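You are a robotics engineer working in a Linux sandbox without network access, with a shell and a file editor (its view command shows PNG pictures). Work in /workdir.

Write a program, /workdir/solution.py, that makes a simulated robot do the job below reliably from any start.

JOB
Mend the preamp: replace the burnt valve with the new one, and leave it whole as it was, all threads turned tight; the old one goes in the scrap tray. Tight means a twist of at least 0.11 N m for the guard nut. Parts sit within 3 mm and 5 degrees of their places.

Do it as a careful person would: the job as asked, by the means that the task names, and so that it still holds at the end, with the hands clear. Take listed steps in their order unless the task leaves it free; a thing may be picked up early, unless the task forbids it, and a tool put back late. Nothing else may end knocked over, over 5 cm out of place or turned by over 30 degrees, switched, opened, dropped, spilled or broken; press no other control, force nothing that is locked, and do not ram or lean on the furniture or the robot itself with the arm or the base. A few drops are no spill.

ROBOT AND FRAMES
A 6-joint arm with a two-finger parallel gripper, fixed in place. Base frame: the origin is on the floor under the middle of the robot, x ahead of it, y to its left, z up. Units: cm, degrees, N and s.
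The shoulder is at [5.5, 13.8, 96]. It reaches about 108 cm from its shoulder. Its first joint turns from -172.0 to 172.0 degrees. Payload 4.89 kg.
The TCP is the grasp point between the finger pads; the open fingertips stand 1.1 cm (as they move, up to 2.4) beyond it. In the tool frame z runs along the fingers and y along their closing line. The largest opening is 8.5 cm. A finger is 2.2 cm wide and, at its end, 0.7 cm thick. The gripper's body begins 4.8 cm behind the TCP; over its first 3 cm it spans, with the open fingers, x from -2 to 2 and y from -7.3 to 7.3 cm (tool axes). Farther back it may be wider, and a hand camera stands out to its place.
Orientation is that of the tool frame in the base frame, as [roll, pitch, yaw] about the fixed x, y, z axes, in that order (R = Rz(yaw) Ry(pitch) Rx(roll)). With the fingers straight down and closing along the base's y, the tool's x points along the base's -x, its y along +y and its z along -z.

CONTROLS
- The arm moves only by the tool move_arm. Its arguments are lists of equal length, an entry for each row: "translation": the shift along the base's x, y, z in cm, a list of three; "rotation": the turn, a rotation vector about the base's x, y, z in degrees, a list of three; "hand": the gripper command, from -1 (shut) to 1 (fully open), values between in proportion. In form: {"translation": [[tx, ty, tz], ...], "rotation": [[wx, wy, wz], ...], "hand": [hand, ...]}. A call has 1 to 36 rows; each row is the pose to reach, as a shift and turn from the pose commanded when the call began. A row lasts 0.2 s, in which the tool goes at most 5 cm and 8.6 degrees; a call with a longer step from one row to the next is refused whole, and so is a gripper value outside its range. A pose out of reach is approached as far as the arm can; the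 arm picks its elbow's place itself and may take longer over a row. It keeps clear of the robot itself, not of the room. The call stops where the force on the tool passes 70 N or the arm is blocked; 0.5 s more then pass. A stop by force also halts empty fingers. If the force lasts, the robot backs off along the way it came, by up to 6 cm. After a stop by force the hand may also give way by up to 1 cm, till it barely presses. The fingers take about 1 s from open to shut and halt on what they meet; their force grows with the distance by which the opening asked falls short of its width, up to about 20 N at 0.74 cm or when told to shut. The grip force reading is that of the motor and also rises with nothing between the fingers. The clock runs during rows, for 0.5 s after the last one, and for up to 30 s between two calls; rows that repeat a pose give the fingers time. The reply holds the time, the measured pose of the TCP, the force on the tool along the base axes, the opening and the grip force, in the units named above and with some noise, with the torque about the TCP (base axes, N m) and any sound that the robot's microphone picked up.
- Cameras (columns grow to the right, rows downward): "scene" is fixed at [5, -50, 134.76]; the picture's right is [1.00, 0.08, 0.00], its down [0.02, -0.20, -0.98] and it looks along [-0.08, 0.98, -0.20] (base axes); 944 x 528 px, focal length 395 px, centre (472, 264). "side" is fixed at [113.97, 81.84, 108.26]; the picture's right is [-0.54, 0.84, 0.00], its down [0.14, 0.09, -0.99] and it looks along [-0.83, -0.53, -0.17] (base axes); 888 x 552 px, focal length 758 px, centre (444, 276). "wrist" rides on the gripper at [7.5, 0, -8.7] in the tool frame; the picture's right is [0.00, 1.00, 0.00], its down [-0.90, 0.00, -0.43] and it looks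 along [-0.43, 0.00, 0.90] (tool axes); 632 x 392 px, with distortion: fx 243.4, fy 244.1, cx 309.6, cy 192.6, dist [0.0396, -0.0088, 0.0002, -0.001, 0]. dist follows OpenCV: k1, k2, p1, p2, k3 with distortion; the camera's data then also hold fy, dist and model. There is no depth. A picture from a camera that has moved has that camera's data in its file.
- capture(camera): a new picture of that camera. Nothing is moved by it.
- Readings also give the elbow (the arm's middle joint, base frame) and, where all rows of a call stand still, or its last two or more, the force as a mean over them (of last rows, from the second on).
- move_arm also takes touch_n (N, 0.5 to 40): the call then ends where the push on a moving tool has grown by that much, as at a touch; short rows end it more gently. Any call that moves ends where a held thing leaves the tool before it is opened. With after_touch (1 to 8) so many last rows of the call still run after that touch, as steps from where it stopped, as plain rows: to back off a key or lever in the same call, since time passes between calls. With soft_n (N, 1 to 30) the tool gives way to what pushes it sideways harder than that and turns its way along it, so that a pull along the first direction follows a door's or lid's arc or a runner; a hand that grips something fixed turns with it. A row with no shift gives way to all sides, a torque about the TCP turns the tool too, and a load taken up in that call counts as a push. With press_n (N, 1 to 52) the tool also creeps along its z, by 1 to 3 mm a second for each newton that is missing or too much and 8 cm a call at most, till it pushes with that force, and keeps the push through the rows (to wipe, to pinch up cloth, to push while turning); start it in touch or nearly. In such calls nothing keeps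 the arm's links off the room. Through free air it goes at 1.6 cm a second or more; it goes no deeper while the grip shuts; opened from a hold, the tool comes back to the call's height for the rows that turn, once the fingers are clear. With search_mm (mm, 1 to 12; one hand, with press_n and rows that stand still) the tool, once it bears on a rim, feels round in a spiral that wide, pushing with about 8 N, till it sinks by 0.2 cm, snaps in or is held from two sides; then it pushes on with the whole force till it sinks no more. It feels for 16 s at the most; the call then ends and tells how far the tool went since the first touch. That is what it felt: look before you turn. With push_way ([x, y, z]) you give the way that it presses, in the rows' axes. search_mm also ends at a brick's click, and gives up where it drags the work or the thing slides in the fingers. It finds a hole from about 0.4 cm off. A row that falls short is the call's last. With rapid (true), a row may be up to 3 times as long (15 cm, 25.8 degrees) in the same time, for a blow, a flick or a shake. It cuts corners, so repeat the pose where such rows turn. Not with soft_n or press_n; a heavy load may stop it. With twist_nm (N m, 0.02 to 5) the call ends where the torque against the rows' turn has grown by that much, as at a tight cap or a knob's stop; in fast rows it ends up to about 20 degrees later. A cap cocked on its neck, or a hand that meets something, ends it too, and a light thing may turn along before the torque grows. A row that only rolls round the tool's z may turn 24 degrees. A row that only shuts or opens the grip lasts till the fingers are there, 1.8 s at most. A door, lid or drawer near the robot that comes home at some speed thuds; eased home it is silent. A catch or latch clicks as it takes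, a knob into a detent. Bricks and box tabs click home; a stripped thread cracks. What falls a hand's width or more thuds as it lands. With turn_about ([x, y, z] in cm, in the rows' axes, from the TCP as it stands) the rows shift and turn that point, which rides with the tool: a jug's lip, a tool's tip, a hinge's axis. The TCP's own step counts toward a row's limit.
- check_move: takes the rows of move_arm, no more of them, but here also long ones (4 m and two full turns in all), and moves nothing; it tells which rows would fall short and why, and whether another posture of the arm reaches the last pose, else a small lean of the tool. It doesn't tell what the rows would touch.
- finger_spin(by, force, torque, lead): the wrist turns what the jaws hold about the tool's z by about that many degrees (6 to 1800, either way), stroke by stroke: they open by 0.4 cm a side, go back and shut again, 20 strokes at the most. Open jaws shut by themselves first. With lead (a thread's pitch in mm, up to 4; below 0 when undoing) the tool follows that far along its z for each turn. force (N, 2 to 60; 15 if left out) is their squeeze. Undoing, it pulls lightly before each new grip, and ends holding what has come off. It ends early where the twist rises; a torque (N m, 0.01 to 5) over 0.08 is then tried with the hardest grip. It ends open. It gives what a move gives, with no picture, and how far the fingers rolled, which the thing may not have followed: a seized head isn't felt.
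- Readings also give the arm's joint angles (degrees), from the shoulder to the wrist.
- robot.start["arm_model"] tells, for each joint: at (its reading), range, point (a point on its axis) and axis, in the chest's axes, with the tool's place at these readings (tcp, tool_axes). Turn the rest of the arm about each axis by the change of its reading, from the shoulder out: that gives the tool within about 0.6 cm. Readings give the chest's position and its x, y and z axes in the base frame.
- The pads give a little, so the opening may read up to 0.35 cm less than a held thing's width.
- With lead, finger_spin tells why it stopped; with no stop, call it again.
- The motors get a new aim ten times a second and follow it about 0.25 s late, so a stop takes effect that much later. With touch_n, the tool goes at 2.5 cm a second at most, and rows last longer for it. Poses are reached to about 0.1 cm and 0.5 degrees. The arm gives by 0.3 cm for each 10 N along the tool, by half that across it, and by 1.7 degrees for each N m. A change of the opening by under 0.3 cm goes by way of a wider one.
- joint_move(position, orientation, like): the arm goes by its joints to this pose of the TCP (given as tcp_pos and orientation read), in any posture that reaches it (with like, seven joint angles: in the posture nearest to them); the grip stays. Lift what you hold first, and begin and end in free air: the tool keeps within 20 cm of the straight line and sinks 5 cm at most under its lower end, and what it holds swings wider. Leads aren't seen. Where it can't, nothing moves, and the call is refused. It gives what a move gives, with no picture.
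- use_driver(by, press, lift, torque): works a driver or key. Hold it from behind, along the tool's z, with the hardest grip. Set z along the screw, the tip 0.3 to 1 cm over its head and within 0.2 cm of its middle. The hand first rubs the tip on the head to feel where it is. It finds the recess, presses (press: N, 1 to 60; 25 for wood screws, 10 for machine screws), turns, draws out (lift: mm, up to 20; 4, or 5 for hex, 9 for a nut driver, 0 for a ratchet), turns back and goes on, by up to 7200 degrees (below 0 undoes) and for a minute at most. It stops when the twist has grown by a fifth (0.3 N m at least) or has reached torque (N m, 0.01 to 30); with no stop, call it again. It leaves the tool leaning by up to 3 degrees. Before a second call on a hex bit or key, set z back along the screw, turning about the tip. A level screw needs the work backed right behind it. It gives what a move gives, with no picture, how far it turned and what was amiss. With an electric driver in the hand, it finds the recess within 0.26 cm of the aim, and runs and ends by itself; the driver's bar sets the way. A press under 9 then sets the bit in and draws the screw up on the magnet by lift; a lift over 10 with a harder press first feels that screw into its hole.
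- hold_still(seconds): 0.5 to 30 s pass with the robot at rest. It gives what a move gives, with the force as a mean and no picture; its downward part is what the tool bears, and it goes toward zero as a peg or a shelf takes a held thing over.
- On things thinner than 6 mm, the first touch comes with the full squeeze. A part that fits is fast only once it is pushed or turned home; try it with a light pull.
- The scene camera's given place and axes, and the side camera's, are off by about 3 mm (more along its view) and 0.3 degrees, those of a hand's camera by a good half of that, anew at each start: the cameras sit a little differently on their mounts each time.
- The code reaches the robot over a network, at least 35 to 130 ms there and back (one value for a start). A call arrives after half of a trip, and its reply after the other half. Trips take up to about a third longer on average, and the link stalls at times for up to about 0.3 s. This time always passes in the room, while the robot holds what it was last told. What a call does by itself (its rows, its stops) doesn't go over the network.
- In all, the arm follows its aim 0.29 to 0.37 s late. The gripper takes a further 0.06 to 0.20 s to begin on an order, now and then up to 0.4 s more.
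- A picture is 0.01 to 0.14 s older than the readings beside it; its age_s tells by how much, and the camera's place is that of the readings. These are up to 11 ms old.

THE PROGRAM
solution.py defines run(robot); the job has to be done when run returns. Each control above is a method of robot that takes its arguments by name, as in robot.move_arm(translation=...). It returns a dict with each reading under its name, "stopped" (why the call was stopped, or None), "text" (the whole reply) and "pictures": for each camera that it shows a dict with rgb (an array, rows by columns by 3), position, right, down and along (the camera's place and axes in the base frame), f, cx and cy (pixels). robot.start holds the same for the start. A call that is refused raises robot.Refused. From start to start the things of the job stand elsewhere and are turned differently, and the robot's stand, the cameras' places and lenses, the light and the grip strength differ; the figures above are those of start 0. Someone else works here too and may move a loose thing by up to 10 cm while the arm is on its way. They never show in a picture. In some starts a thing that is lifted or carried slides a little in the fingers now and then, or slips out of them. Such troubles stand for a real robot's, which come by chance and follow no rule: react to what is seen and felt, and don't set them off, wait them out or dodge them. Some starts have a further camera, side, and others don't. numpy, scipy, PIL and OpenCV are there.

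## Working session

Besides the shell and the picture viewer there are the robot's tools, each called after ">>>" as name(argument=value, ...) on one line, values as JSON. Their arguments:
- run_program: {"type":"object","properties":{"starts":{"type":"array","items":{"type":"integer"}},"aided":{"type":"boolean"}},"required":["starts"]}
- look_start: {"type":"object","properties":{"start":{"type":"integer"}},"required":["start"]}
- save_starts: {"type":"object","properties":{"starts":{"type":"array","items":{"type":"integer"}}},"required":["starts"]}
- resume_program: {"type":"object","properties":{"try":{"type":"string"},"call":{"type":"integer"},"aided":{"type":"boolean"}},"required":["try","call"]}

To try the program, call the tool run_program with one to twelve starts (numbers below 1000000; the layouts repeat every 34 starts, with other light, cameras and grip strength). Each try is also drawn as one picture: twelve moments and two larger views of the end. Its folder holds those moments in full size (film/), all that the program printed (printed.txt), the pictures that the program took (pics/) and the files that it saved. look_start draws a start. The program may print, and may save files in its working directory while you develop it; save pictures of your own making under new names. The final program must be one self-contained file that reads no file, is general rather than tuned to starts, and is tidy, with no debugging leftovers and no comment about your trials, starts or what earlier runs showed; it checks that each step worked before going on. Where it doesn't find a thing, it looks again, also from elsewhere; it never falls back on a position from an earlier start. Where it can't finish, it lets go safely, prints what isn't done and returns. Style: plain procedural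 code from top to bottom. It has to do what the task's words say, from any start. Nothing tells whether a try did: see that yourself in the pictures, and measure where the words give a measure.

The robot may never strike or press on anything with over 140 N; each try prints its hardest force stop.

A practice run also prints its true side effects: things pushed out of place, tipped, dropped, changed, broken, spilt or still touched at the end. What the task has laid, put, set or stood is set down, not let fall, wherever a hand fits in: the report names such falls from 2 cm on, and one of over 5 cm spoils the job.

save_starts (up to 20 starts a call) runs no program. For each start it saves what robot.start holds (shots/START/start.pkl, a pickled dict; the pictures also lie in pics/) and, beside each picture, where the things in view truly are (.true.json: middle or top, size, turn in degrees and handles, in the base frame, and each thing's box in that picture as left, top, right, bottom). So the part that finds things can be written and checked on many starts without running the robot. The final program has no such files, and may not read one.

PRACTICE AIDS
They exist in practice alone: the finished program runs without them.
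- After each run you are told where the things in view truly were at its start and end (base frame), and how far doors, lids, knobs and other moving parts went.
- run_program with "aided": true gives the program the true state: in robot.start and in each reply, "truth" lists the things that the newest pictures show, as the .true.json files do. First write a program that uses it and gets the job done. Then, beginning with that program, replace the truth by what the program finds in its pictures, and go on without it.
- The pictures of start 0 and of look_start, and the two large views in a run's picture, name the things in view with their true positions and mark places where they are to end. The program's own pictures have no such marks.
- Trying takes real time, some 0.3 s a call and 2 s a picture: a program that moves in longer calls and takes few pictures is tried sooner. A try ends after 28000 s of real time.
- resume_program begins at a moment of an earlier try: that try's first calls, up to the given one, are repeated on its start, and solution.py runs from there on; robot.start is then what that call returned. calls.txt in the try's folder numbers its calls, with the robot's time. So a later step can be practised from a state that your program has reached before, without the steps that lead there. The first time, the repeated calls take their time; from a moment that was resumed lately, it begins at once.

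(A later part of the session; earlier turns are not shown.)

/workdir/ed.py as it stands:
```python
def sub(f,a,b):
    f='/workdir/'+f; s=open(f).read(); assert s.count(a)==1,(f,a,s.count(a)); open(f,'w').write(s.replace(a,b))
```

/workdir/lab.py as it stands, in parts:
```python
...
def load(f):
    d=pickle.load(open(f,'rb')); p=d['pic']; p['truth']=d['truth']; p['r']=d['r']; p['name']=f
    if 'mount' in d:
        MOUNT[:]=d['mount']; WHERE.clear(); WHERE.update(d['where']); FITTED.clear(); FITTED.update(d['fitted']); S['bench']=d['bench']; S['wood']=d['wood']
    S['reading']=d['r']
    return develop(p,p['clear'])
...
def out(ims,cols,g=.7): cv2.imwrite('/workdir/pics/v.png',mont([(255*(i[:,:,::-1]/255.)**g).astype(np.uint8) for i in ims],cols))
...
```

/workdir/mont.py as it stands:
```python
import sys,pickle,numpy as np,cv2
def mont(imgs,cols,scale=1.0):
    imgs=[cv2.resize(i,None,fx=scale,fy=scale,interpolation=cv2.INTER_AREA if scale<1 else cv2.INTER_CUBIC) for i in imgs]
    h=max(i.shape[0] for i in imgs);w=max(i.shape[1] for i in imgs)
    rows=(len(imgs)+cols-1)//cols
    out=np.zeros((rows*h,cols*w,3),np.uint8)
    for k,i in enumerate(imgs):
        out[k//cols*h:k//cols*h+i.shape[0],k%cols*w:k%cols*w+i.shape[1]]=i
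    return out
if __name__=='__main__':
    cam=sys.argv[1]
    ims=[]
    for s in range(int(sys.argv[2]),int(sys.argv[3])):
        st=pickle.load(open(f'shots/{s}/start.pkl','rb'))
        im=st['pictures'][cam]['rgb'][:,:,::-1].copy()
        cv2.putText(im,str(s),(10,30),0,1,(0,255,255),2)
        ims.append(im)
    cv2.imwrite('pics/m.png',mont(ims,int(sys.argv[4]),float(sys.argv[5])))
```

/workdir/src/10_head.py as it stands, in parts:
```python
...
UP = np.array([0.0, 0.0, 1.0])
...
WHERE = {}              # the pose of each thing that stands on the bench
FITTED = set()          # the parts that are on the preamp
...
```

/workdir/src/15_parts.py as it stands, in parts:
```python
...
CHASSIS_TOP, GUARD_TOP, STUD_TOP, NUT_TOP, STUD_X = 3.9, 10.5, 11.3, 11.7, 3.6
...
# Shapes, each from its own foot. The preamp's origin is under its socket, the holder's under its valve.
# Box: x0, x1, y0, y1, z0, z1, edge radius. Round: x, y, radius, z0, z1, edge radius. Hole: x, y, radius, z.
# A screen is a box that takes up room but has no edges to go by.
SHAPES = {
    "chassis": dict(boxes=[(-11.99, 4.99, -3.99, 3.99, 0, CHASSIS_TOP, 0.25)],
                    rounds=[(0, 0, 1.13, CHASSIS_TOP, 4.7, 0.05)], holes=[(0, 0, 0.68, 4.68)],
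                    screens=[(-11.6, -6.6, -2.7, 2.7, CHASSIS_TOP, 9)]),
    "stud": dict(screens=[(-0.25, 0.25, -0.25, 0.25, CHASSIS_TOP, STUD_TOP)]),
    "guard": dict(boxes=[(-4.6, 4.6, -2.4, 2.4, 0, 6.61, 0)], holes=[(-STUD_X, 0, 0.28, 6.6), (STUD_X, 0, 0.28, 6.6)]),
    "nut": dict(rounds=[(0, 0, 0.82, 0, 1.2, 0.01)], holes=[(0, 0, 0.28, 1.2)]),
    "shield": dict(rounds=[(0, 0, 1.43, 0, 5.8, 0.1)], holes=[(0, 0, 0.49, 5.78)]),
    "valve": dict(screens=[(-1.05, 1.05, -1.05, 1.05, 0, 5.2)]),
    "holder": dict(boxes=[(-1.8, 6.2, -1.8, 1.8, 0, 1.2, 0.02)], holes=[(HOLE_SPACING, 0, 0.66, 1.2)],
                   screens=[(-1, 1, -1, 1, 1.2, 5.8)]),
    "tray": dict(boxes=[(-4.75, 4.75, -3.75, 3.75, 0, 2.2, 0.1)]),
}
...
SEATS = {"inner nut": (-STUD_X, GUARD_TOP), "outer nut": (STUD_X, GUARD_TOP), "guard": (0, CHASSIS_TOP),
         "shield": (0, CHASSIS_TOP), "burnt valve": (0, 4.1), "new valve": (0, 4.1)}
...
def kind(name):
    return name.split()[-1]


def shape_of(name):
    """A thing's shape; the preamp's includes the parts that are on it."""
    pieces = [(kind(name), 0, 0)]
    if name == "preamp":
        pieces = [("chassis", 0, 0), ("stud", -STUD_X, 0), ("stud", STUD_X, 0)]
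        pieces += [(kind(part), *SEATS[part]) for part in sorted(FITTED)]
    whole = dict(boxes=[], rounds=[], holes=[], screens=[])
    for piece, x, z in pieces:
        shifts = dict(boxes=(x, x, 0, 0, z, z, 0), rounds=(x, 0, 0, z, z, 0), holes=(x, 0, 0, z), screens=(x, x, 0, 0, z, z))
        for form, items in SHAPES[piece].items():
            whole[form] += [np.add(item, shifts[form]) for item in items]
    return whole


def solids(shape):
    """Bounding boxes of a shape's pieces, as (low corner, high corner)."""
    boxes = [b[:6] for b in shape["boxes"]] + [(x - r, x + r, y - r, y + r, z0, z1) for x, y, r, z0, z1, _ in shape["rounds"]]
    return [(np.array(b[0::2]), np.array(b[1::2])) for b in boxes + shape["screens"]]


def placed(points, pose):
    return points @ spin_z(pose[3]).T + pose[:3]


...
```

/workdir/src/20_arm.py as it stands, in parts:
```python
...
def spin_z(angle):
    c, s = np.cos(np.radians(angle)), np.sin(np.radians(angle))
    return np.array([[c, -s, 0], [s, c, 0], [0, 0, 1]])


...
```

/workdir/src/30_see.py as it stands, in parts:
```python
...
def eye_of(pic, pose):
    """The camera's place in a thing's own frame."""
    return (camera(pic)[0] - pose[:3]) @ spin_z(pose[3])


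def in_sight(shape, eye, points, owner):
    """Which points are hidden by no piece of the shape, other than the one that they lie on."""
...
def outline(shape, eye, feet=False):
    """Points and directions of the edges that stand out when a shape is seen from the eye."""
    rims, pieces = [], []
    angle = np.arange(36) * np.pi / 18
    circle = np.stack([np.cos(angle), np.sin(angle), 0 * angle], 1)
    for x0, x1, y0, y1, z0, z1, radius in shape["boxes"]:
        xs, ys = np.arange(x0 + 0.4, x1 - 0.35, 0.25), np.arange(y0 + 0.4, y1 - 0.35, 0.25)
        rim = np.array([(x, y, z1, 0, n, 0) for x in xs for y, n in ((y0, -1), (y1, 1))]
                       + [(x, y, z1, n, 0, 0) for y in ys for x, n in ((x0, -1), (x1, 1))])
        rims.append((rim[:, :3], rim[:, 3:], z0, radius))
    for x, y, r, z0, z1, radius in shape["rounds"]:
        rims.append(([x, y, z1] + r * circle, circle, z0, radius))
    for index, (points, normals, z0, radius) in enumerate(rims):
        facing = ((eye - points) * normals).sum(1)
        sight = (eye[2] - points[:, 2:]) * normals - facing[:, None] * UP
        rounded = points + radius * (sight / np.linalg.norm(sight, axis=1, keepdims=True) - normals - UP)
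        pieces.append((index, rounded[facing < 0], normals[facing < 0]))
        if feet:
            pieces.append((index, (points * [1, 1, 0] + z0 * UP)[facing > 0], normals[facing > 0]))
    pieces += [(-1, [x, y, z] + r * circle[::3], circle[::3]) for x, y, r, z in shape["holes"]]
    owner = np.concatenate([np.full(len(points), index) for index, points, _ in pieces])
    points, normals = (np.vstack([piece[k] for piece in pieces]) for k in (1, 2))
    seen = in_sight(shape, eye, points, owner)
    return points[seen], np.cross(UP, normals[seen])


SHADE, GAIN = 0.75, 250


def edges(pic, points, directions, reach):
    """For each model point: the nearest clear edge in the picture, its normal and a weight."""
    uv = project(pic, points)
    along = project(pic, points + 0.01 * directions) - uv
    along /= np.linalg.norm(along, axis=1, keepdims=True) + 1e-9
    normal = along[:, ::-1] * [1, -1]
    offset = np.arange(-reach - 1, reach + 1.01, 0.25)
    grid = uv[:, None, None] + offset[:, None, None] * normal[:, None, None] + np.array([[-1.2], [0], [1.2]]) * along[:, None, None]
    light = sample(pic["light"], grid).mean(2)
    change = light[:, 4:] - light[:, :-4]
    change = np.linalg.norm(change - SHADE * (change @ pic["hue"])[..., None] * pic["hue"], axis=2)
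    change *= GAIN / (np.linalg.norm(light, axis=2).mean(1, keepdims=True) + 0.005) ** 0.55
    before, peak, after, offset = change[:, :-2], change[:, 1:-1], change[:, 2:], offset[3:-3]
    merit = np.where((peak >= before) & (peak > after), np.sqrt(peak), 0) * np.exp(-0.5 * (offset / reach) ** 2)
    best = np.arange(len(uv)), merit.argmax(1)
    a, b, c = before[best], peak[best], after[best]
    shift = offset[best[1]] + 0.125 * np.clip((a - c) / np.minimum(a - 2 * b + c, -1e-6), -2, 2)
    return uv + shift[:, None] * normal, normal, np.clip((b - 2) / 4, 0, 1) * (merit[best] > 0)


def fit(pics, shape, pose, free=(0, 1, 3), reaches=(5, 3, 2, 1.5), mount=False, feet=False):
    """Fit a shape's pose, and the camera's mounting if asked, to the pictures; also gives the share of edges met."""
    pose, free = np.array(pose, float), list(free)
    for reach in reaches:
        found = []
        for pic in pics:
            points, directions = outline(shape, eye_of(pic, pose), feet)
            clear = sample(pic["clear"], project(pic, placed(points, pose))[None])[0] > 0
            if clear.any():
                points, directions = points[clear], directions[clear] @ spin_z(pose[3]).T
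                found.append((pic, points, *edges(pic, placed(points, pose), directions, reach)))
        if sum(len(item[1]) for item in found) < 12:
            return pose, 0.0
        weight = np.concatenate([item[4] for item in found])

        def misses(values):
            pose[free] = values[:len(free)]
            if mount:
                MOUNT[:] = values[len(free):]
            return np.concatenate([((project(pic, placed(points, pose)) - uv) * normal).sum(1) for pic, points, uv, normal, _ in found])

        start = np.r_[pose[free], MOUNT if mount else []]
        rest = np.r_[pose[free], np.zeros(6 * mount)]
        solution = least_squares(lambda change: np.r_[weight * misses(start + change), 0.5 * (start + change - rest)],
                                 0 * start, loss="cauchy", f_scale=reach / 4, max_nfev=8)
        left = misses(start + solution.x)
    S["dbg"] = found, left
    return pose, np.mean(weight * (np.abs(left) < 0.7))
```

View /workdir/pics/v.png

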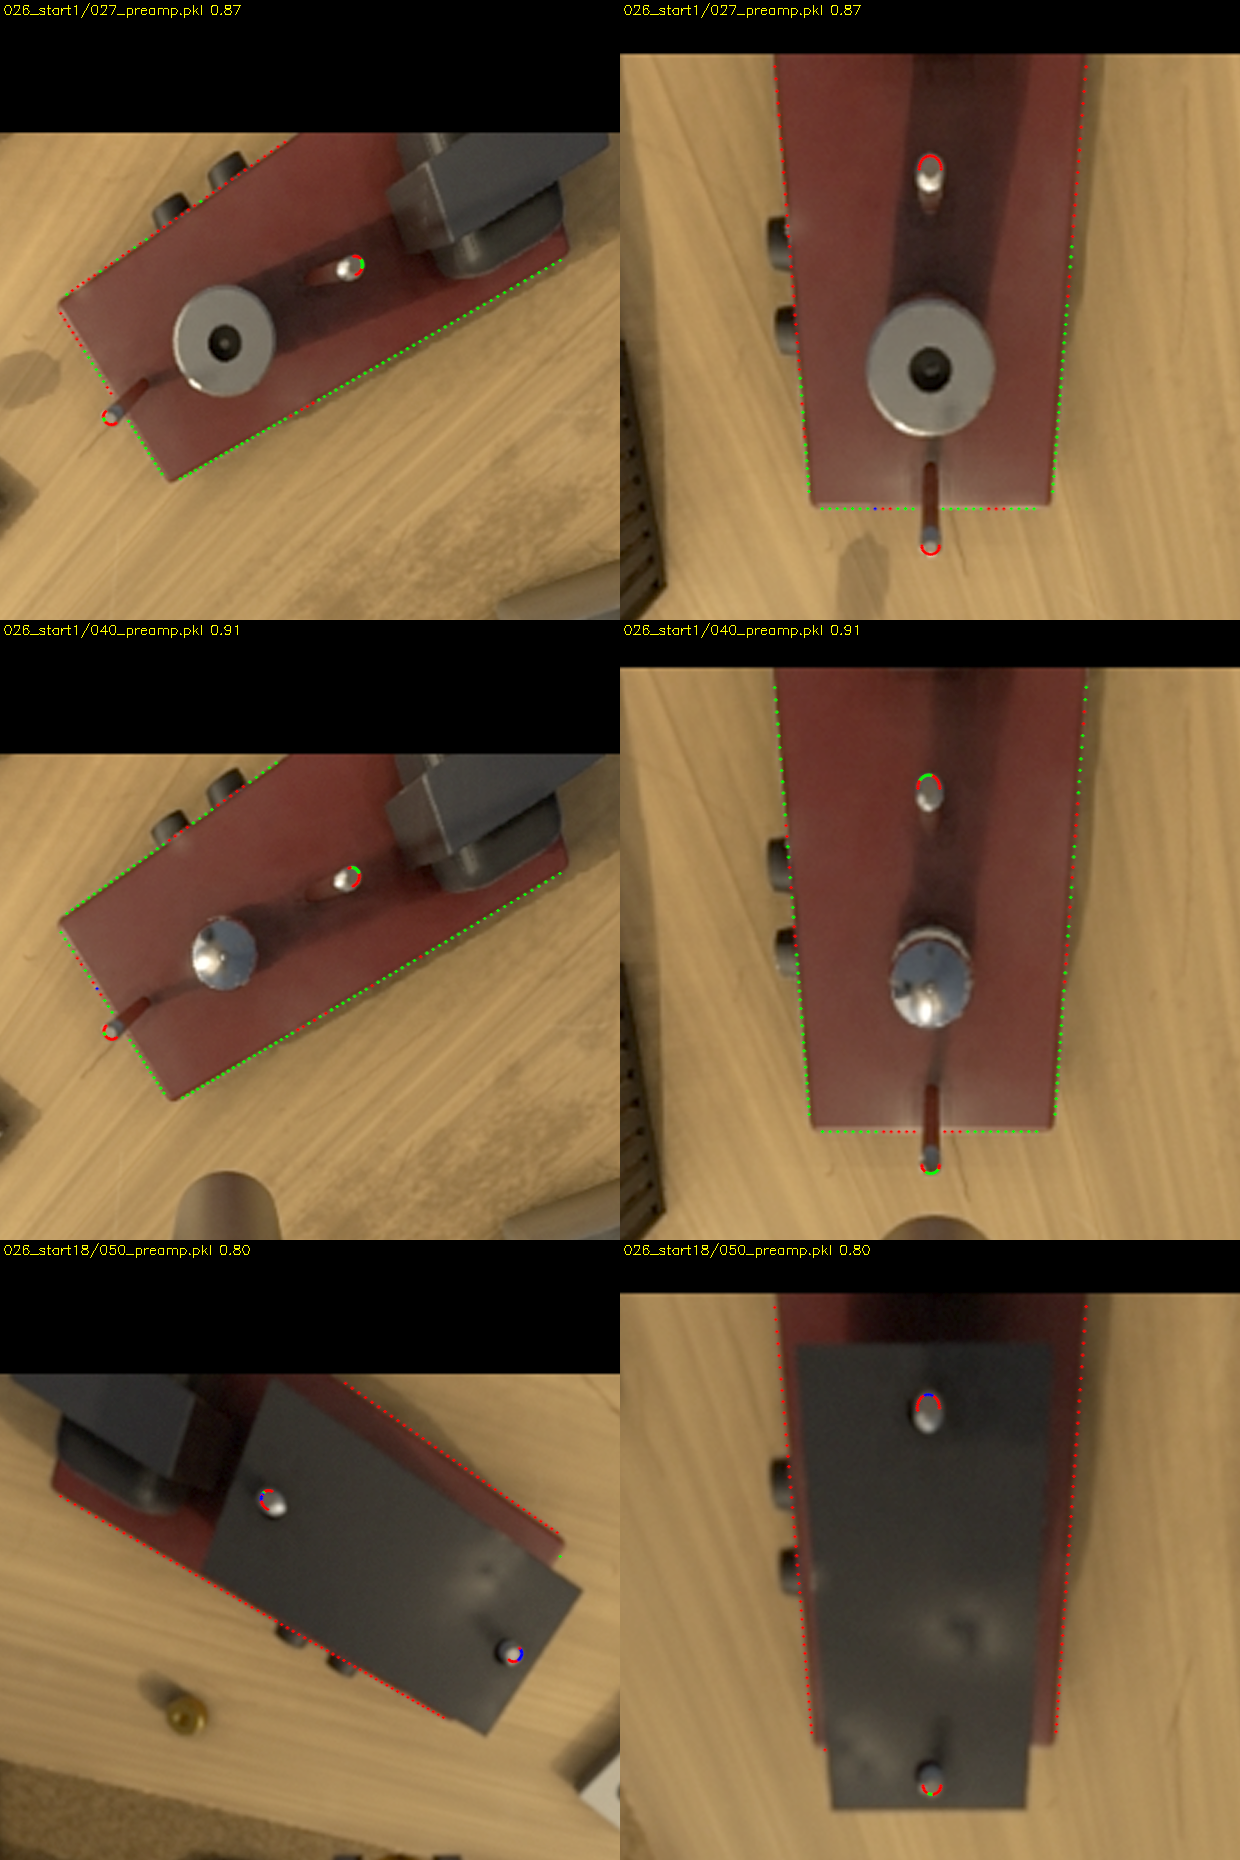

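```bash
cd /workdir && grep -n -E "pop|snap|click|crack|thud|STEP" runs/026_start{1,13,18}/log.txt | cut -c1-190; ls runs/026_start13 | grep -v pkl; cat runs/026_start13/printed.txt | head -20
```

```text
runs/026_start1/log.txt:1:    1.0 === STEP survey: call 1 real 1
runs/026_start1/log.txt:25:   62.6 === STEP unscrew:outer nut call 36 real 73
runs/026_start1/log.txt:51:  293.0 === STEP unscrew:inner nut call 60 real 329
runs/026_start1/log.txt:77:  532.3 === STEP take_off:guard call 91 real 603
runs/026_start1/log.txt:100:  579.3 === STEP take_off:shield call 118 real 644
runs/026_start1/log.txt:123:  622.8 === STEP scrap:burnt valve call 141 real 687
runs/026_start1/log.txt:140:  643.6       *  pop [72.93, 50.68, 86.51] [179.9, 0.1, 115.0] F [0.2, -0.9, -0.6] w 2.06  foot [-0.02  0.07  1.59]
runs/026_start1/log.txt:150:  661.6 === STEP refit:new valve call 162 real 723
runs/026_start1/log.txt:170:  703.6       * TOUCH snap [72.9, 50.53, 84.99] [-180.0, -0.2, 116.5] F [-1.1, 0.0, -1.7] w 2.09  foot [-0.04  0.01  0.  ]
runs/026_start1/log.txt:174:  710.1 === STEP refit:shield call 191 real 771
runs/026_start1/log.txt:195:  755.4       *  pop [72.98, 50.73, 86.5] [-180.0, 0.1, 114.4] F [-0.9, 0.0, -0.3] w 2.89  foot [0.09 0.03 1.02]
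runs/026_start1/log.txt:204:  779.3 === STEP refit:guard call 238 real 871
runs/026_start1/log.txt:304: 1124.2       *  thud [91.57, 14.4, 101.89] [179.9, -0.1, -145.2] F [0.5, 0.5, 1.3] w 3.91  
runs/026_start1/log.txt:305: 1126.1       *  thud [91.58, 14.4, 101.91] [179.9, -0.1, -145.2] F [0.5, 0.2, -0.6] w 4.93  
runs/026_start13/log.txt:1:    1.0 === STEP survey: call 1 real 1
runs/026_start13/log.txt:25:   82.0 === STEP unscrew:outer nut call 38 real 89
runs/026_start13/log.txt:51:  316.4 === STEP unscrew:inner nut call 64 real 379
runs/026_start13/log.txt:77:  548.1 === STEP take_off:guard call 90 real 671
runs/026_start13/log.txt:100:  592.4 === STEP take_off:shield call 113 real 710
runs/026_start13/log.txt:123:  636.0 === STEP scrap:burnt valve call 136 real 748
runs/026_start13/log.txt:140:  661.2       *  pop [79.33, 41.44, 86.4] [-179.9, 0.1, -178.6] F [0.4, -0.1, 0.5] w 2.1  foot [-0.04 -0.    1.42]
runs/026_start13/log.txt:150:  679.2 === STEP refit:new valve call 160 real 793
runs/026_start13/log.txt:170:  725.8       * TOUCH snap [79.34, 41.44, 85.08] [179.9, -0.3, -178.7] F [-0.8, 1.6, -1.9] w 2.08  foot [-0.03  0.02  0.04]
runs/026_start13/log.txt:174:  732.3 === STEP refit:shield call 190 real 862
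runs/026_start13/log.txt:201:  794.1 === STEP refit:guard call 231 real 952
runs/026_start13/log.txt:227:  852.1 === STEP screw_on:inner nut call 268 real 1030
runs/026_start13/log.txt:299: 1259.7 === STEP screw_on:outer nut call 458 real 1536
runs/026_start18/log.txt:1:    0.9 === STEP survey: call 1 real 1
runs/026_start18/log.txt:25:   67.9 === STEP unscrew:outer nut call 36 real 78
runs/026_start18/log.txt:51:  306.0 === STEP unscrew:inner nut call 68 real 336
runs/026_start18/log.txt:77:  540.6 === STEP take_off:guard call 97 real 609
runs/026_start18/log.txt:100:  592.0 === STEP take_off:shield call 127 real 652
runs/026_start18/log.txt:123:  641.7 === STEP scrap:burnt valve call 153 real 700
runs/026_start18/log.txt:140:  670.2       *  pop [72.03, 53.42, 86.35] [179.9, -30.1, 120.6] F [0.0, -0.3, 0.4] w 2.06  foot [-0.01  0.05  1.59]
runs/026_start18/log.txt:150:  690.4 === STEP refit:new valve call 180 real 747
runs/026_start18/log.txt:170:  739.0       * TOUCH snap [71.75, 53.84, 85.04] [180.0, -0.2, 120.4] F [-2.8, -1.0, -2.1] w 2.09  foot [-0.02 -0.03  0.01]
runs/026_start18/log.txt:174:  745.8 === STEP refit:shield call 214 real 813
runs/026_start18/log.txt:202:  812.4 === STEP refit:guard call 259 real 907
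runs/026_start18/log.txt:233:  907.0 === STEP screw_on:inner nut call 329 real 1041
runs/026_start18/log.txt:277: 1243.5 === STEP screw_on:outer nut call 472 real 1410
calls.txt
film
film.png
log.txt
pics
printed.txt
solution.py
state_refit:guard.pk
state_refit:new valve.pk
state_refit:shield.pk
state_scrap:burnt valve.pk
state_screw_on:inner nut.pk
state_screw_on:outer nut.pk
state_survey:.pk
state_take_off:guard.pk
state_take_off:shield.pk
state_unscrew:inner nut.pk
state_unscrew:outer nut.pk
Done: the new valve is in, the preamp is closed and tight, and the burnt valve is in the scrap tray.
t 1525.2 real 1832
```

```bash
cd /workdir && grep -l -E "pop|snap" runs/*/log.txt runs/*/printed.txt 2>/dev/null; grep -h -E "pop|snap" runs/0[01]*/log.txt runs/0[01]*/printed.txt 2>/dev/null | cut -c1-220 | head -30; python3 - <<'E'
import pickle
d=pickle.load(open('runs/026_start1/042_preamp.pkl','rb'))
for t in d['truth']: print(t)
print(d['r'])
E
```

```text
runs/026_start1/log.txt
runs/026_start13/log.txt
runs/026_start18/log.txt
runs/007_start0/printed.txt
runs/008_start0/printed.txt
runs/009_start0/printed.txt
runs/011_start0/printed.txt
runs/012_start0/printed.txt
runs/013_start0/printed.txt
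# grip t: 524.3 | p: [61.39, 43.35, 85.77] | o: [179.7, 0.0, -79.4] | force: [-2.2, -0.9, 1.3] | mean force: [-1.7, -0.33, 0.32] | torque: [-0.04, 0.17, -0.01] | w: 2.92 | g: 19.7 | heard: pop
# lift t: 580.7 | p: [61.17, 43.35, 85.42] | o: [180.0, 0.0, -78.8] | force: [0.5, -0.6, -0.2] | mean force: [0.53, -0.03, 0.16] | torque: [0.04, -0.02, 0.01] | w: 2.07 | g: 19.6 | heard: pop
# ins 665.0 [61.2, 43.37, 85.03] [179.9, 0.2, -78.9] F [-3.77, 1.46, 5.21] T [0.06, 0.04, -0.04] w 2.05 19.9  {'heard': 'snap'}
# ins 705.7 [61.3, 43.52, 86.59] [179.9, 0.6, -79.1] F [-1.14, 1.71, 12.41] T [0.01, 0.13, 0.01] w 2.89 20.1  {'heard': 'pop'}
# go 737.5 [61.4, 43.5, 96.75] [-179.9, -0.3, -79.1] F [-0.6, -0.2, -0.5] T [0.0, -0.02, 0.02] w 2.88 19.5  {'heard': 'pop'}
# pull 577.0 [61.16, 43.44, 85.3] [180.0, 0.0, -78.8] F [0.96, 0.06, -0.28] T [0.0, 0.0, -0.01] w 2.09 20.0  {'heard': 'pop'}
# pull 760.2 [61.16, 43.36, 85.17] [179.8, -0.1, -78.9] F [0.67, 0.14, -0.46] T [-0.04, -0.04, 0.04] w 2.08 19.7  {'heard': 'pop'}
{'name': 'valve preamp', 'centre': [70.9, 53.5, 81.6], 'size': [17.0, 8.8, 11.3], 'yaw': -63.0, 'tilt': 0, 'foot_top_z': [76.0, 87.3]}
{'name': 'valve shield', 'centre': [73.0, 50.7, 82.9], 'size': [2.9, 2.9, 5.8], 'yaw': -65.0, 'tilt': 2, 'foot_top_z': [79.9, 85.8]}
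{'name': 'valve guard', 'centre': [63.5, 40.6, 79.3], 'size': [9.2, 4.8, 6.6], 'yaw': -64.0, 'tilt': 0, 'foot_top_z': [76.0, 82.6]}
{'name': 'new valve', 'centre': [72.9, 50.6, 82.7], 'size': [2.1, 2.1, 5.2], 'yaw': -49.0, 'tilt': 1, 'foot_top_z': [80.1, 85.3]}
{'name': 'guard nut', 'centre': [82.9, 21.1, 76.6], 'size': [1.7, 1.7, 1.2], 'yaw': 61.0, 'tilt': 0, 'foot_top_z': [76.0, 77.2]}
{'name': 'guard nut', 'centre': [53.9, 65.5, 76.6], 'size': [1.7, 1.7, 1.2], 'yaw': 87.0, 'tilt': 0, 'foot_top_z': [76.0, 77.2]}
{'name': 'burnt valve', 'centre': [51.5, 50.9, 79.0], 'size': [2.1, 2.1, 5.2], 'yaw': -63.0, 'tilt': 0, 'foot_top_z': [76.4, 81.6]}
{'name': 'scrap', 'top': [51.5, 51.1, 76.4], 'size': [8.9, 6.9], 'yaw': -52.0}
{'name': 'valve holder', 'centre': [78.5, 35.4, 76.6], 'size': [3.6, 8.0, 1.2], 'yaw': -48.0, 'tilt': 0, 'foot_top_z': [76.0, 77.2]}
{'name': 'scrap tray', 'centre': [51.5, 51.1, 77.1], 'size': [9.5, 7.5, 2.2], 'yaw': -52.0, 'tilt': 0, 'foot_top_z': [76.0, 78.2]}
{'name': 'pliers', 'centre': [70.5, 74.2, 76.8], 'size': [17.3, 4.0, 1.6], 'yaw': -17.0, 'tilt': 1, 'foot_top_z': [75.8, 77.7], 'handles': [[66.9, 76.1, 76.7]]}
{'name': 'tool drawer', 'centre': [73.9, 43.5, 62.3], 'handles': [[59.9, 29.5, 66.0]], 'moves': 'slides', 'axis': [-0.71, -0.71, 0.0], 'now': 0.0, 'shut_open': [0.0, 32.0]}
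{'name': 'open pedal shell', 'centre': [91.5, 69.7, 77.8], 'size': [6.6, 12.0, 3.6], 'yaw': -69.0, 'tilt': 0, 'foot_top_z': [76.0, 79.6]}
{'name': 'pedal circuit board', 'centre': [103.6, 61.2, 77.0], 'size': [9.0, 6.0, 2.0], 'yaw': -41.0, 'tilt': 0, 'foot_top_z': [76.0, 78.0]}
{'name': 'solder reel', 'centre': [101.8, 77.1, 77.4], 'size': [5.4, 5.4, 2.8], 'yaw': -25.0, 'tilt': 0, 'foot_top_z': [76.0, 78.8]}
{'name': 'notebook', 'centre': [82.0, 89.1, 76.6], 'size': [15.5, 21.0, 1.3], 'yaw': 32.0, 'tilt': 0, 'foot_top_z': [76.0, 77.3]}
{'stopped': None, 'text': "t: 778.3\ntcp_pos: [72.94, 50.64, 91.24]\norientation: [-179.9, -0.1, 114.9]\nforce: [0.1, 0.1, 0.4]\nmean force: [-0.15, 0.08, 0.16]\ntorque: [0.0, -0.01, -0.01]\nopening: 4.45\ngrasp_force: 0.2\njoint angles: [27.9, 53.4, 0.0, 45.3, 98.6, 89.9, 92.9]\nelbow: [35.79, 16.58, 121.3]\njoints allow a turn about the tool's z of: [80.0, -260.0]\nchest position: [-0.01, 0.01, 96.0]\nchest axes: [[1.0, 0.0, 0.0], [0.0, 1.0, 0.0], [0.0, 0.0, 1.0]]", 't': 778.3, 'tcp_pos': [72.94, 50.64, 91.24], 'orientation': [-179.9, -0.1, 114.9], 'force': [0.1, 0.1, 0.4], 'mean force': [-0.15, 0.08, 0.16], 'torque': [0.0, -0.01, -0.01], 'opening': 4.45, 'grasp_force': 0.2, 'joint angles': [27.9, 53.4, 0.0, 45.3, 98.6, 89.9, 92.9], 'elbow': [35.79, 16.58, 121.3], "joints allow a turn about the tool's z of": [80.0, -260.0], 'chest position': [-0.01, 0.01, 96.0], 'chest axes': [[1.0, 0.0, 0.0], [0.0, 1.0, 0.0], [0.0, 0.0, 1.0]]}
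```

```bash
cd /workdir && grep -h -n inhand runs/026_start13/log.txt runs/026_start18/log.txt | cut -c1-120; cat > t18.py <<'E'
from lab import *
import sys
ims=[]
for f in sys.argv[1:]:
    p=load(f); im=p['rgb'][150:392,190:430]; im=cv2.resize(im,None,fx=1.6,fy=1.6,interpolation=cv2.INTER_CUBIC); cv2.putText(im,f[9:],(3,14),0,.45,(255,255,0),1); ims.append(im)
out(ims,4)
E
python3 t18.py runs/026_start13/{036,040,050,059,063}_*.pkl runs/026_start18/{036,040,045,050,055}_*.pkl runs/026_start1/{036,056}_*.pkl
```

```text
141:  665.1       pic 033_tray  inhand [-0.15 -0.01  2.3 ] foot [-0.01 -0.    4.88] tilt 0
161:  710.8       pic 036_preamp  inhand [-0.21 -0.02  2.32] foot [-0.06 -0.    4.94] tilt 0
162:  714.5       pic 037_preamp  inhand [-0.15  0.06  2.39] foot [-0.06 -0.    4.94] tilt 0
185:  755.7       pic 040_preamp  inhand [-0.02 -0.01  2.67] foot [0.04 0.   5.61] tilt 0
186:  759.4       pic 041_preamp  inhand [-0.09  0.05  2.71] foot [0.04 0.   5.61] tilt 0
212:  823.3       pic 045_preamp  inhand [-0.11 -0.02  2.71] foot [-0.01  0.    5.97] tilt 1
213:  827.3       pic 046_preamp  inhand [-0.03  0.02  2.67] foot [-0.01  0.    5.97] tilt 0
238:  879.1       pic 050_preamp  inhand [-0.06 -0.04  2.37] foot [0.04 0.   2.54] tilt 1
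239:  883.0       pic 051_preamp  inhand [-0.1  -0.02  2.39] foot [0.04 0.   2.54] tilt 1
281: 1075.5       pic 054_preamp  inhand [-0.02  0.03  1.94] foot [0.02 0.   2.58] tilt 0
282: 1079.2       pic 055_preamp  inhand [-0.01 -0.05  2.01] foot [0.02 0.   2.58] tilt 0
310: 1282.2       pic 059_preamp  inhand [-0.11  0.04  1.73] foot [0.02 0.   2.54] tilt 0
311: 1285.8       pic 060_preamp  inhand [-0.1  -0.01  1.56] foot [0.02 0.   2.54] tilt 0
334: 1334.5       pic 063_preamp  inhand [-0.14 -0.02  2.02] foot [-0.02  0.    2.66] tilt 0
335: 1338.1       pic 064_preamp  inhand [-0.14  0.02  2.08] foot [-0.02  0.    2.66] tilt 0
141:  674.8       pic 033_tray  inhand [-0.57  0.03  2.07] foot [-1.75  0.    4.41] tilt 30
161:  719.1       pic 036_preamp  inhand [-0.05  0.01  2.31] foot [ 0.01 -0.    4.96] tilt 0
162:  722.0       pic 037_preamp  inhand [0.03 0.   2.31] foot [ 0.01 -0.    4.96] tilt 0
185:  775.5       pic 040_preamp  inhand [-0.02  0.03  2.65] foot [-0.04 -0.    5.57] tilt 0
186:  778.6       pic 041_preamp  inhand [-0.08  0.02  2.68] foot [-0.04 -0.    5.57] tilt 0
213:  839.4       pic 045_preamp  inhand [-0.1  -0.01  2.67] foot [-0.03  0.    5.96] tilt 1
214:  842.3       pic 046_preamp  inhand [-0.03  0.01  2.69] foot [-0.03  0.    5.96] tilt 1
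244:  936.0       pic 050_preamp  inhand [0.03 0.01 1.91] foot [0.01 0.   2.58] tilt 0
245:  939.1       pic 051_preamp  inhand [0.09 0.05 1.99] foot [0.01 0.   2.58] tilt 0
288: 1274.5       pic 055_preamp  inhand [-0.05 -0.    1.98] foot [-0.09 -0.    2.58] tilt 0
289: 1277.5       pic 056_preamp  inhand [-0.1  -0.01  1.93] foot [-0.09 -0.    2.58] tilt 0
```

View /workdir/pics/v.png

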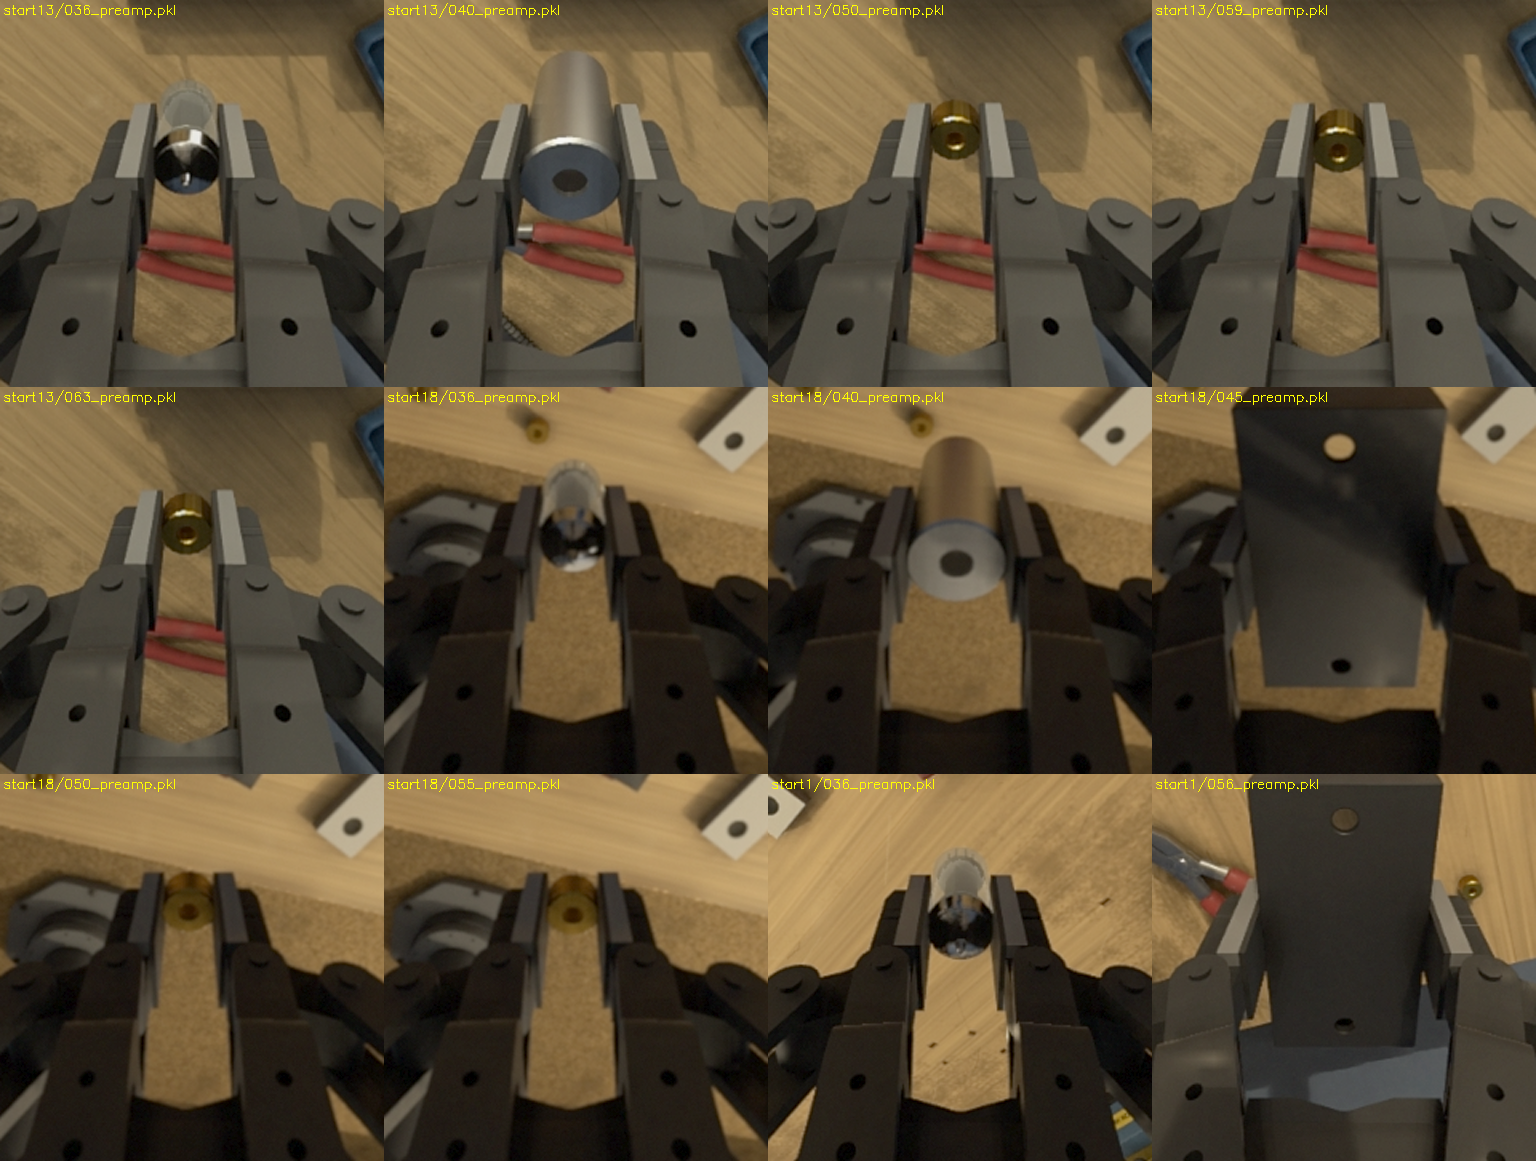

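```bash
cd /workdir && cp -r src src_026 && python3 - <<'E'
from ed import sub
sub('src/15_parts.py','''# Box: x0, x1, y0, y1, z0, z1, edge radius. Round: x, y, radius, z0, z1, edge radius. Hole: x, y, radius, z.
# A screen is a box that takes up room but has no edges to go by.''','''# Box: x0, x1, y0, y1, z0, z1, edge radius, 1 if it is darker than its ground. Round: x, y, radius, z0, z1, edge radius.
# Hole: x, y, radius, z. A screen is a box that takes up room but has no edges to go by.''')
sub('src/15_parts.py','CHASSIS_TOP, 0.25)]','CHASSIS_TOP, 0.25, 1)]')
sub('src/15_parts.py','''    "stud": dict(screens=[(-0.25, 0.25, -0.25, 0.25, CHASSIS_TOP, STUD_TOP)]),''','''    "stud": dict(rounds=[(0, 0, 0.2, CHASSIS_TOP, STUD_TOP, 0.05)]),''')
sub('src/15_parts.py','6.61, 0)]','6.61, 0, 1)]')
sub('src/15_parts.py','1.2, 0.02)]','1.2, 0.02, 0)]')
sub('src/15_parts.py','2.2, 0.1)]','2.2, 0.1, 1)]')
sub('src/15_parts.py','''    "valve": dict(screens=[(-1.05, 1.05, -1.05, 1.05, 0, 5.2)]),''','''    "valve": dict(rounds=[(0, 0, 1.05, 0, 4.9, 0.5)]),''')
sub('src/15_parts.py','''    """A thing's shape; the preamp's includes the parts that are on it."""
    pieces = [(kind(name), 0, 0)]
    if name == "preamp":
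        pieces = [("chassis", 0, 0), ("stud", -STUD_X, 0), ("stud", STUD_X, 0)]
        pieces += [(kind(part), *SEATS[part]) for part in sorted(FITTED)]
    whole = dict(boxes=[], rounds=[], holes=[], screens=[])
    for piece, x, z in pieces:
        shifts = dict(boxes=(x, x, 0, 0, z, z, 0), rounds=(x, 0, 0, z, z, 0), holes=(x, 0, 0, z), screens=(x, x, 0, 0, z, z))
        for form, items in SHAPES[piece].items():
            whole[form] += [np.add(item, shifts[form]) for item in items]
    return whole
''','''    """A thing's shape. The preamp's includes the parts that are on it; those that sit with play are only screens."""
    pieces = [(SHAPES.get(kind(name)), 0, 0)]
    if name == "preamp":
        pieces = [(SHAPES["chassis"], 0, 0), (SHAPES["stud"], -STUD_X, 0), (SHAPES["stud"], STUD_X, 0)]
        for part in sorted(FITTED):
            firm = kind(part) == "nut" or (part == "guard" and {"inner nut", "outer nut", "burnt valve"} <= FITTED)
            screens = [np.ravel(box, "F") for box in solids(shape_of(part))]
            pieces.append((SHAPES[kind(part)] if firm else dict(screens=screens), *SEATS[part]))
    whole = dict(boxes=[], rounds=[], holes=[], screens=[])
    for piece, x, z in pieces:
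        shifts = dict(boxes=(x, x, 0, 0, z, z, 0, 0), rounds=(x, 0, 0, z, z, 0), holes=(x, 0, 0, z), screens=(x, x, 0, 0, z, z))
        for form, items in piece.items():
            whole[form] += [np.add(item, shifts[form]) for item in items]
    return whole
''')
sub('src/30_see.py','''    """Points and directions of the edges that stand out when a shape is seen from the eye."""''','''    """Points, directions and dark-inside flags of the edges that stand out when a shape is seen from the eye."""''')
sub('src/30_see.py','for x0, x1, y0, y1, z0, z1, radius in shape["boxes"]:','for x0, x1, y0, y1, z0, z1, radius, _ in shape["boxes"]:')
sub('src/30_see.py','''    seen = in_sight(shape, eye, points, owner)
    return points[seen], np.cross(UP, normals[seen])


SHADE, GAIN = 0.75, 250


def edges(pic, points, directions, reach):
    """For each model point: the nearest clear edge in the picture, its normal and a weight."""''','''    seen = in_sight(shape, eye, points, owner)
    dark = np.isin(owner, [index for index, box in enumerate(shape["boxes"]) if box[7]])
    return points[seen], np.cross(UP, normals[seen]), dark[seen]


SHADE, GAIN = 0.75, 250


def edges(pic, points, directions, dark, reach):
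    """For each model point: the nearest clear edge in the picture, its normal and a weight. Shadows count for little."""''')
sub('src/30_see.py','''    change = np.linalg.norm(change - SHADE * (change @ pic["hue"])[..., None] * pic["hue"], axis=2)
''','''    brighter = change @ pic["hue"]
    change = np.linalg.norm(change - SHADE * brighter[..., None] * pic["hue"], axis=2)
''')
sub('src/30_see.py','''    merit = np.where((peak >= before) & (peak > after), np.sqrt(peak), 0) * np.exp(-0.5 * (offset / reach) ** 2)
''','''    valid = (peak >= before) & (peak > after) & (~dark[:, None] | (POL * brighter[:, 1:-1] <= 0))
    merit = np.where(valid, np.sqrt(peak), 0) * np.exp(-0.5 * (offset / reach) ** 2)
''')
sub('src/30_see.py','SHADE, GAIN = 0.75, 250','SHADE, GAIN, POL = 0.75, 250, 1')
sub('src/30_see.py','points, directions = outline(shape, eye_of(pic, pose), feet)','points, directions, dark = outline(shape, eye_of(pic, pose), feet)')
sub('src/30_see.py','*edges(pic, placed(points, pose), directions, reach)','*edges(pic, placed(points, pose), directions, dark[clear], reach)')
E
cat > t16.py <<'E'
from lab import *
import sys,re,lab
def pairs(run):
    L=open(f'runs/{run}/log.txt').read().split('\n'); out=[]; last=[]
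    for l in L:
        m=re.search(r'pic (\d+_preamp)',l)
        if m: last.append(m.group(1))
        if 'inspect preamp -> [' in l: out.append([f'runs/{run}/{k}.pkl' for k in last[-2:]])
    return out
if __name__=='__main__':
  for run in('026_start1','026_start13','026_start18'):
    for pr in pairs(run)[:(7 if run=='026_start1' else 99)]:
        ps=[load(f) for f in pr]; 
        if pr==pairs(run)[0]: ref=WHERE['preamp'].copy()
        line=f"{pr[0][5:20]} {''.join(sorted(n[0] for n in FITTED)):5}"
        for SH,G,P,re_ in((.75,250,1,(8,5,3,2,1.5)),(.75,250,-1,(8,5,3,2,1.5)),(.5,160,1,(8,5,3,2,1.5)),(0,100,1,(8,5,3,2,1.5))):
            lab.SHADE,lab.GAIN,lab.POL=SH,G,P
            pose,m=fit(ps,shape_of('preamp'),ref,reaches=re_); d=(pose-ref)[:3]@spin_z(ref[3])
            line+=f" | {d[0]:5.2f} {d[1]:5.2f} {pose[3]-ref[3]:5.2f} m{m:.2f}"
        print(line)
E
python3 t16.py
```

```text
026_start1/015_ bgios | -0.00  0.01  0.05 m0.85 |  0.00  0.00 -0.08 m0.29 | -0.01  0.01  0.04 m0.85 | -0.01  0.01  0.04 m0.83
026_start1/019_ bgis  |  0.01  0.00 -0.01 m0.92 |  0.01 -0.01 -0.36 m0.35 |  0.01  0.00 -0.01 m0.91 |  0.01  0.00 -0.01 m0.91
026_start1/023_ bgs   | -0.02 -0.01  0.02 m0.89 | -0.02 -0.03 -0.50 m0.29 | -0.02 -0.01  0.01 m0.87 | -0.02 -0.01  0.01 m0.88
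026_start1/027_ bs    | -0.06  0.02 -0.01 m0.81 | -0.06 -0.02 -0.83 m0.26 | -0.06  0.03  0.06 m0.82 | -0.13  0.09 -1.58 m0.46
026_start1/031_ b     | -0.03  0.01 -0.07 m0.87 | -0.04 -0.03 -0.64 m0.24 | -0.03  0.01 -0.05 m0.85 | -0.03  0.02 -0.01 m0.84
026_start1/036_       | -0.01  0.01  0.00 m0.88 |  0.00  0.02  0.78 m0.38 |  0.00  0.01  0.07 m0.88 |  0.00  0.01  0.08 m0.85
026_start1/040_ n     | -0.03 -0.01 -0.01 m0.88 | -0.04 -0.04 -0.51 m0.21 | -0.09  0.06 -1.67 m0.46 | -0.10  0.07 -1.70 m0.46
026_start13/015 bgios |  0.00  0.03 -0.45 m0.49 |  0.00 -0.03  0.04 m0.51 |  0.00  0.03 -0.42 m0.50 |  0.00  0.03 -0.41 m0.51
026_start13/019 bgis  |  0.01 -0.03 -0.04 m0.66 |  0.01 -0.02  0.08 m0.47 |  0.01 -0.03 -0.06 m0.67 |  0.01 -0.03 -0.06 m0.70
026_start13/023 bgs   | -0.00 -0.00 -0.27 m0.56 |  0.00 -0.05  0.05 m0.43 |  0.00 -0.01 -0.30 m0.56 |  0.00 -0.01 -0.29 m0.59
026_start13/027 bs    | -0.02  0.07 -0.13 m0.45 | -0.04 -0.02  0.05 m0.35 | -0.02  0.06 -0.15 m0.46 | -0.02  0.07 -0.15 m0.43
026_start13/031 b     | -0.03  0.19  0.56 m0.49 | -0.03 -0.04 -0.08 m0.37 | -0.04  0.20  0.59 m0.47 | -0.03  0.20  0.59 m0.47
026_start13/036       | -0.00  0.02 -0.63 m0.56 | -0.01 -0.02 -0.04 m0.47 | -0.00  0.03 -0.47 m0.54 |  0.00  0.03 -0.52 m0.54
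026_start13/040 n     | -0.01  0.01 -0.26 m0.51 |  0.00  0.01  0.37 m0.40 | -0.00  0.02 -0.41 m0.53 | -0.00  0.02 -0.45 m0.49
026_start13/045 ns    |  0.02  0.06 -0.32 m0.50 | -0.02 -0.03 -0.08 m0.46 |  0.02  0.06 -0.32 m0.49 |  0.01  0.06 -0.29 m0.48
026_start13/050 gns   | -0.02  0.01 -0.38 m0.56 | -0.02 -0.03 -0.05 m0.39 | -0.02  0.01 -0.38 m0.57 | -0.03 -0.01 -0.11 m0.63
026_start13/054 gns   |  0.01 -0.01 -0.46 m0.62 |  0.02 -0.05 -0.06 m0.40 |  0.02 -0.01 -0.46 m0.63 |  0.02 -0.01 -0.47 m0.64
026_start13/059 gins  |  0.02 -0.04 -0.04 m0.67 |  0.02 -0.01  0.25 m0.38 |  0.02 -0.04 -0.07 m0.67 |  0.02 -0.04 -0.07 m0.69
026_start13/063 gins  |  0.00 -0.04 -0.12 m0.64 |  0.00 -0.04 -0.10 m0.47 |  0.00 -0.04 -0.13 m0.65 |  0.00 -0.04 -0.15 m0.69
026_start18/015 bgios |  0.02 -0.01  0.08 m0.74 |  0.02 -0.03 -0.06 m0.23 |  0.02 -0.01  0.06 m0.70 |  0.02 -0.01  0.06 m0.69
026_start18/019 bgis  |  0.02 -0.03  0.07 m0.79 |  0.02 -0.06 -0.35 m0.31 |  0.02 -0.03  0.08 m0.81 |  0.02 -0.03  0.08 m0.82
026_start18/023 bgs   | -0.01 -0.01  0.03 m0.83 | -0.00 -0.05 -0.31 m0.29 | -0.00 -0.01  0.02 m0.86 |  0.01 -0.01  0.02 m0.88
026_start18/027 bs    | -0.01 -0.03  0.04 m0.75 | -0.00 -0.06 -0.56 m0.24 | -0.01 -0.02  0.03 m0.69 | -0.01 -0.02  0.06 m0.68
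026_start18/031 b     | -0.00 -0.02  0.11 m0.75 |  0.00 -0.07 -0.57 m0.26 | -0.00 -0.02  0.14 m0.67 |  0.00 -0.01  0.16 m0.65
026_start18/036       | -0.01 -0.01  0.06 m0.79 |  0.01 -0.00  0.42 m0.38 | -0.01 -0.00  0.05 m0.74 | -0.00 -0.00  0.06 m0.71
026_start18/040 n     | -0.01 -0.03  0.17 m0.77 | -0.00 -0.01  0.53 m0.25 | -0.01 -0.03  0.22 m0.72 | -0.01 -0.02  0.24 m0.68
026_start18/045 ns    | -0.03 -0.01  0.11 m0.77 | -0.03 -0.07 -0.45 m0.28 | -0.03 -0.01  0.13 m0.72 | -0.03 -0.00  0.15 m0.69
026_start18/050 gns   | -0.10  0.00  0.13 m0.81 |  0.48 -0.02 -0.24 m0.13 |  0.48  0.00  0.11 m0.71 |  0.48  0.00  0.10 m0.74
026_start18/055 gins  | -0.06 -0.01  0.10 m0.81 | -0.06 -0.02 -0.02 m0.31 | -0.06 -0.01  0.10 m0.83 | -0.06 -0.01  0.10 m0.85
```

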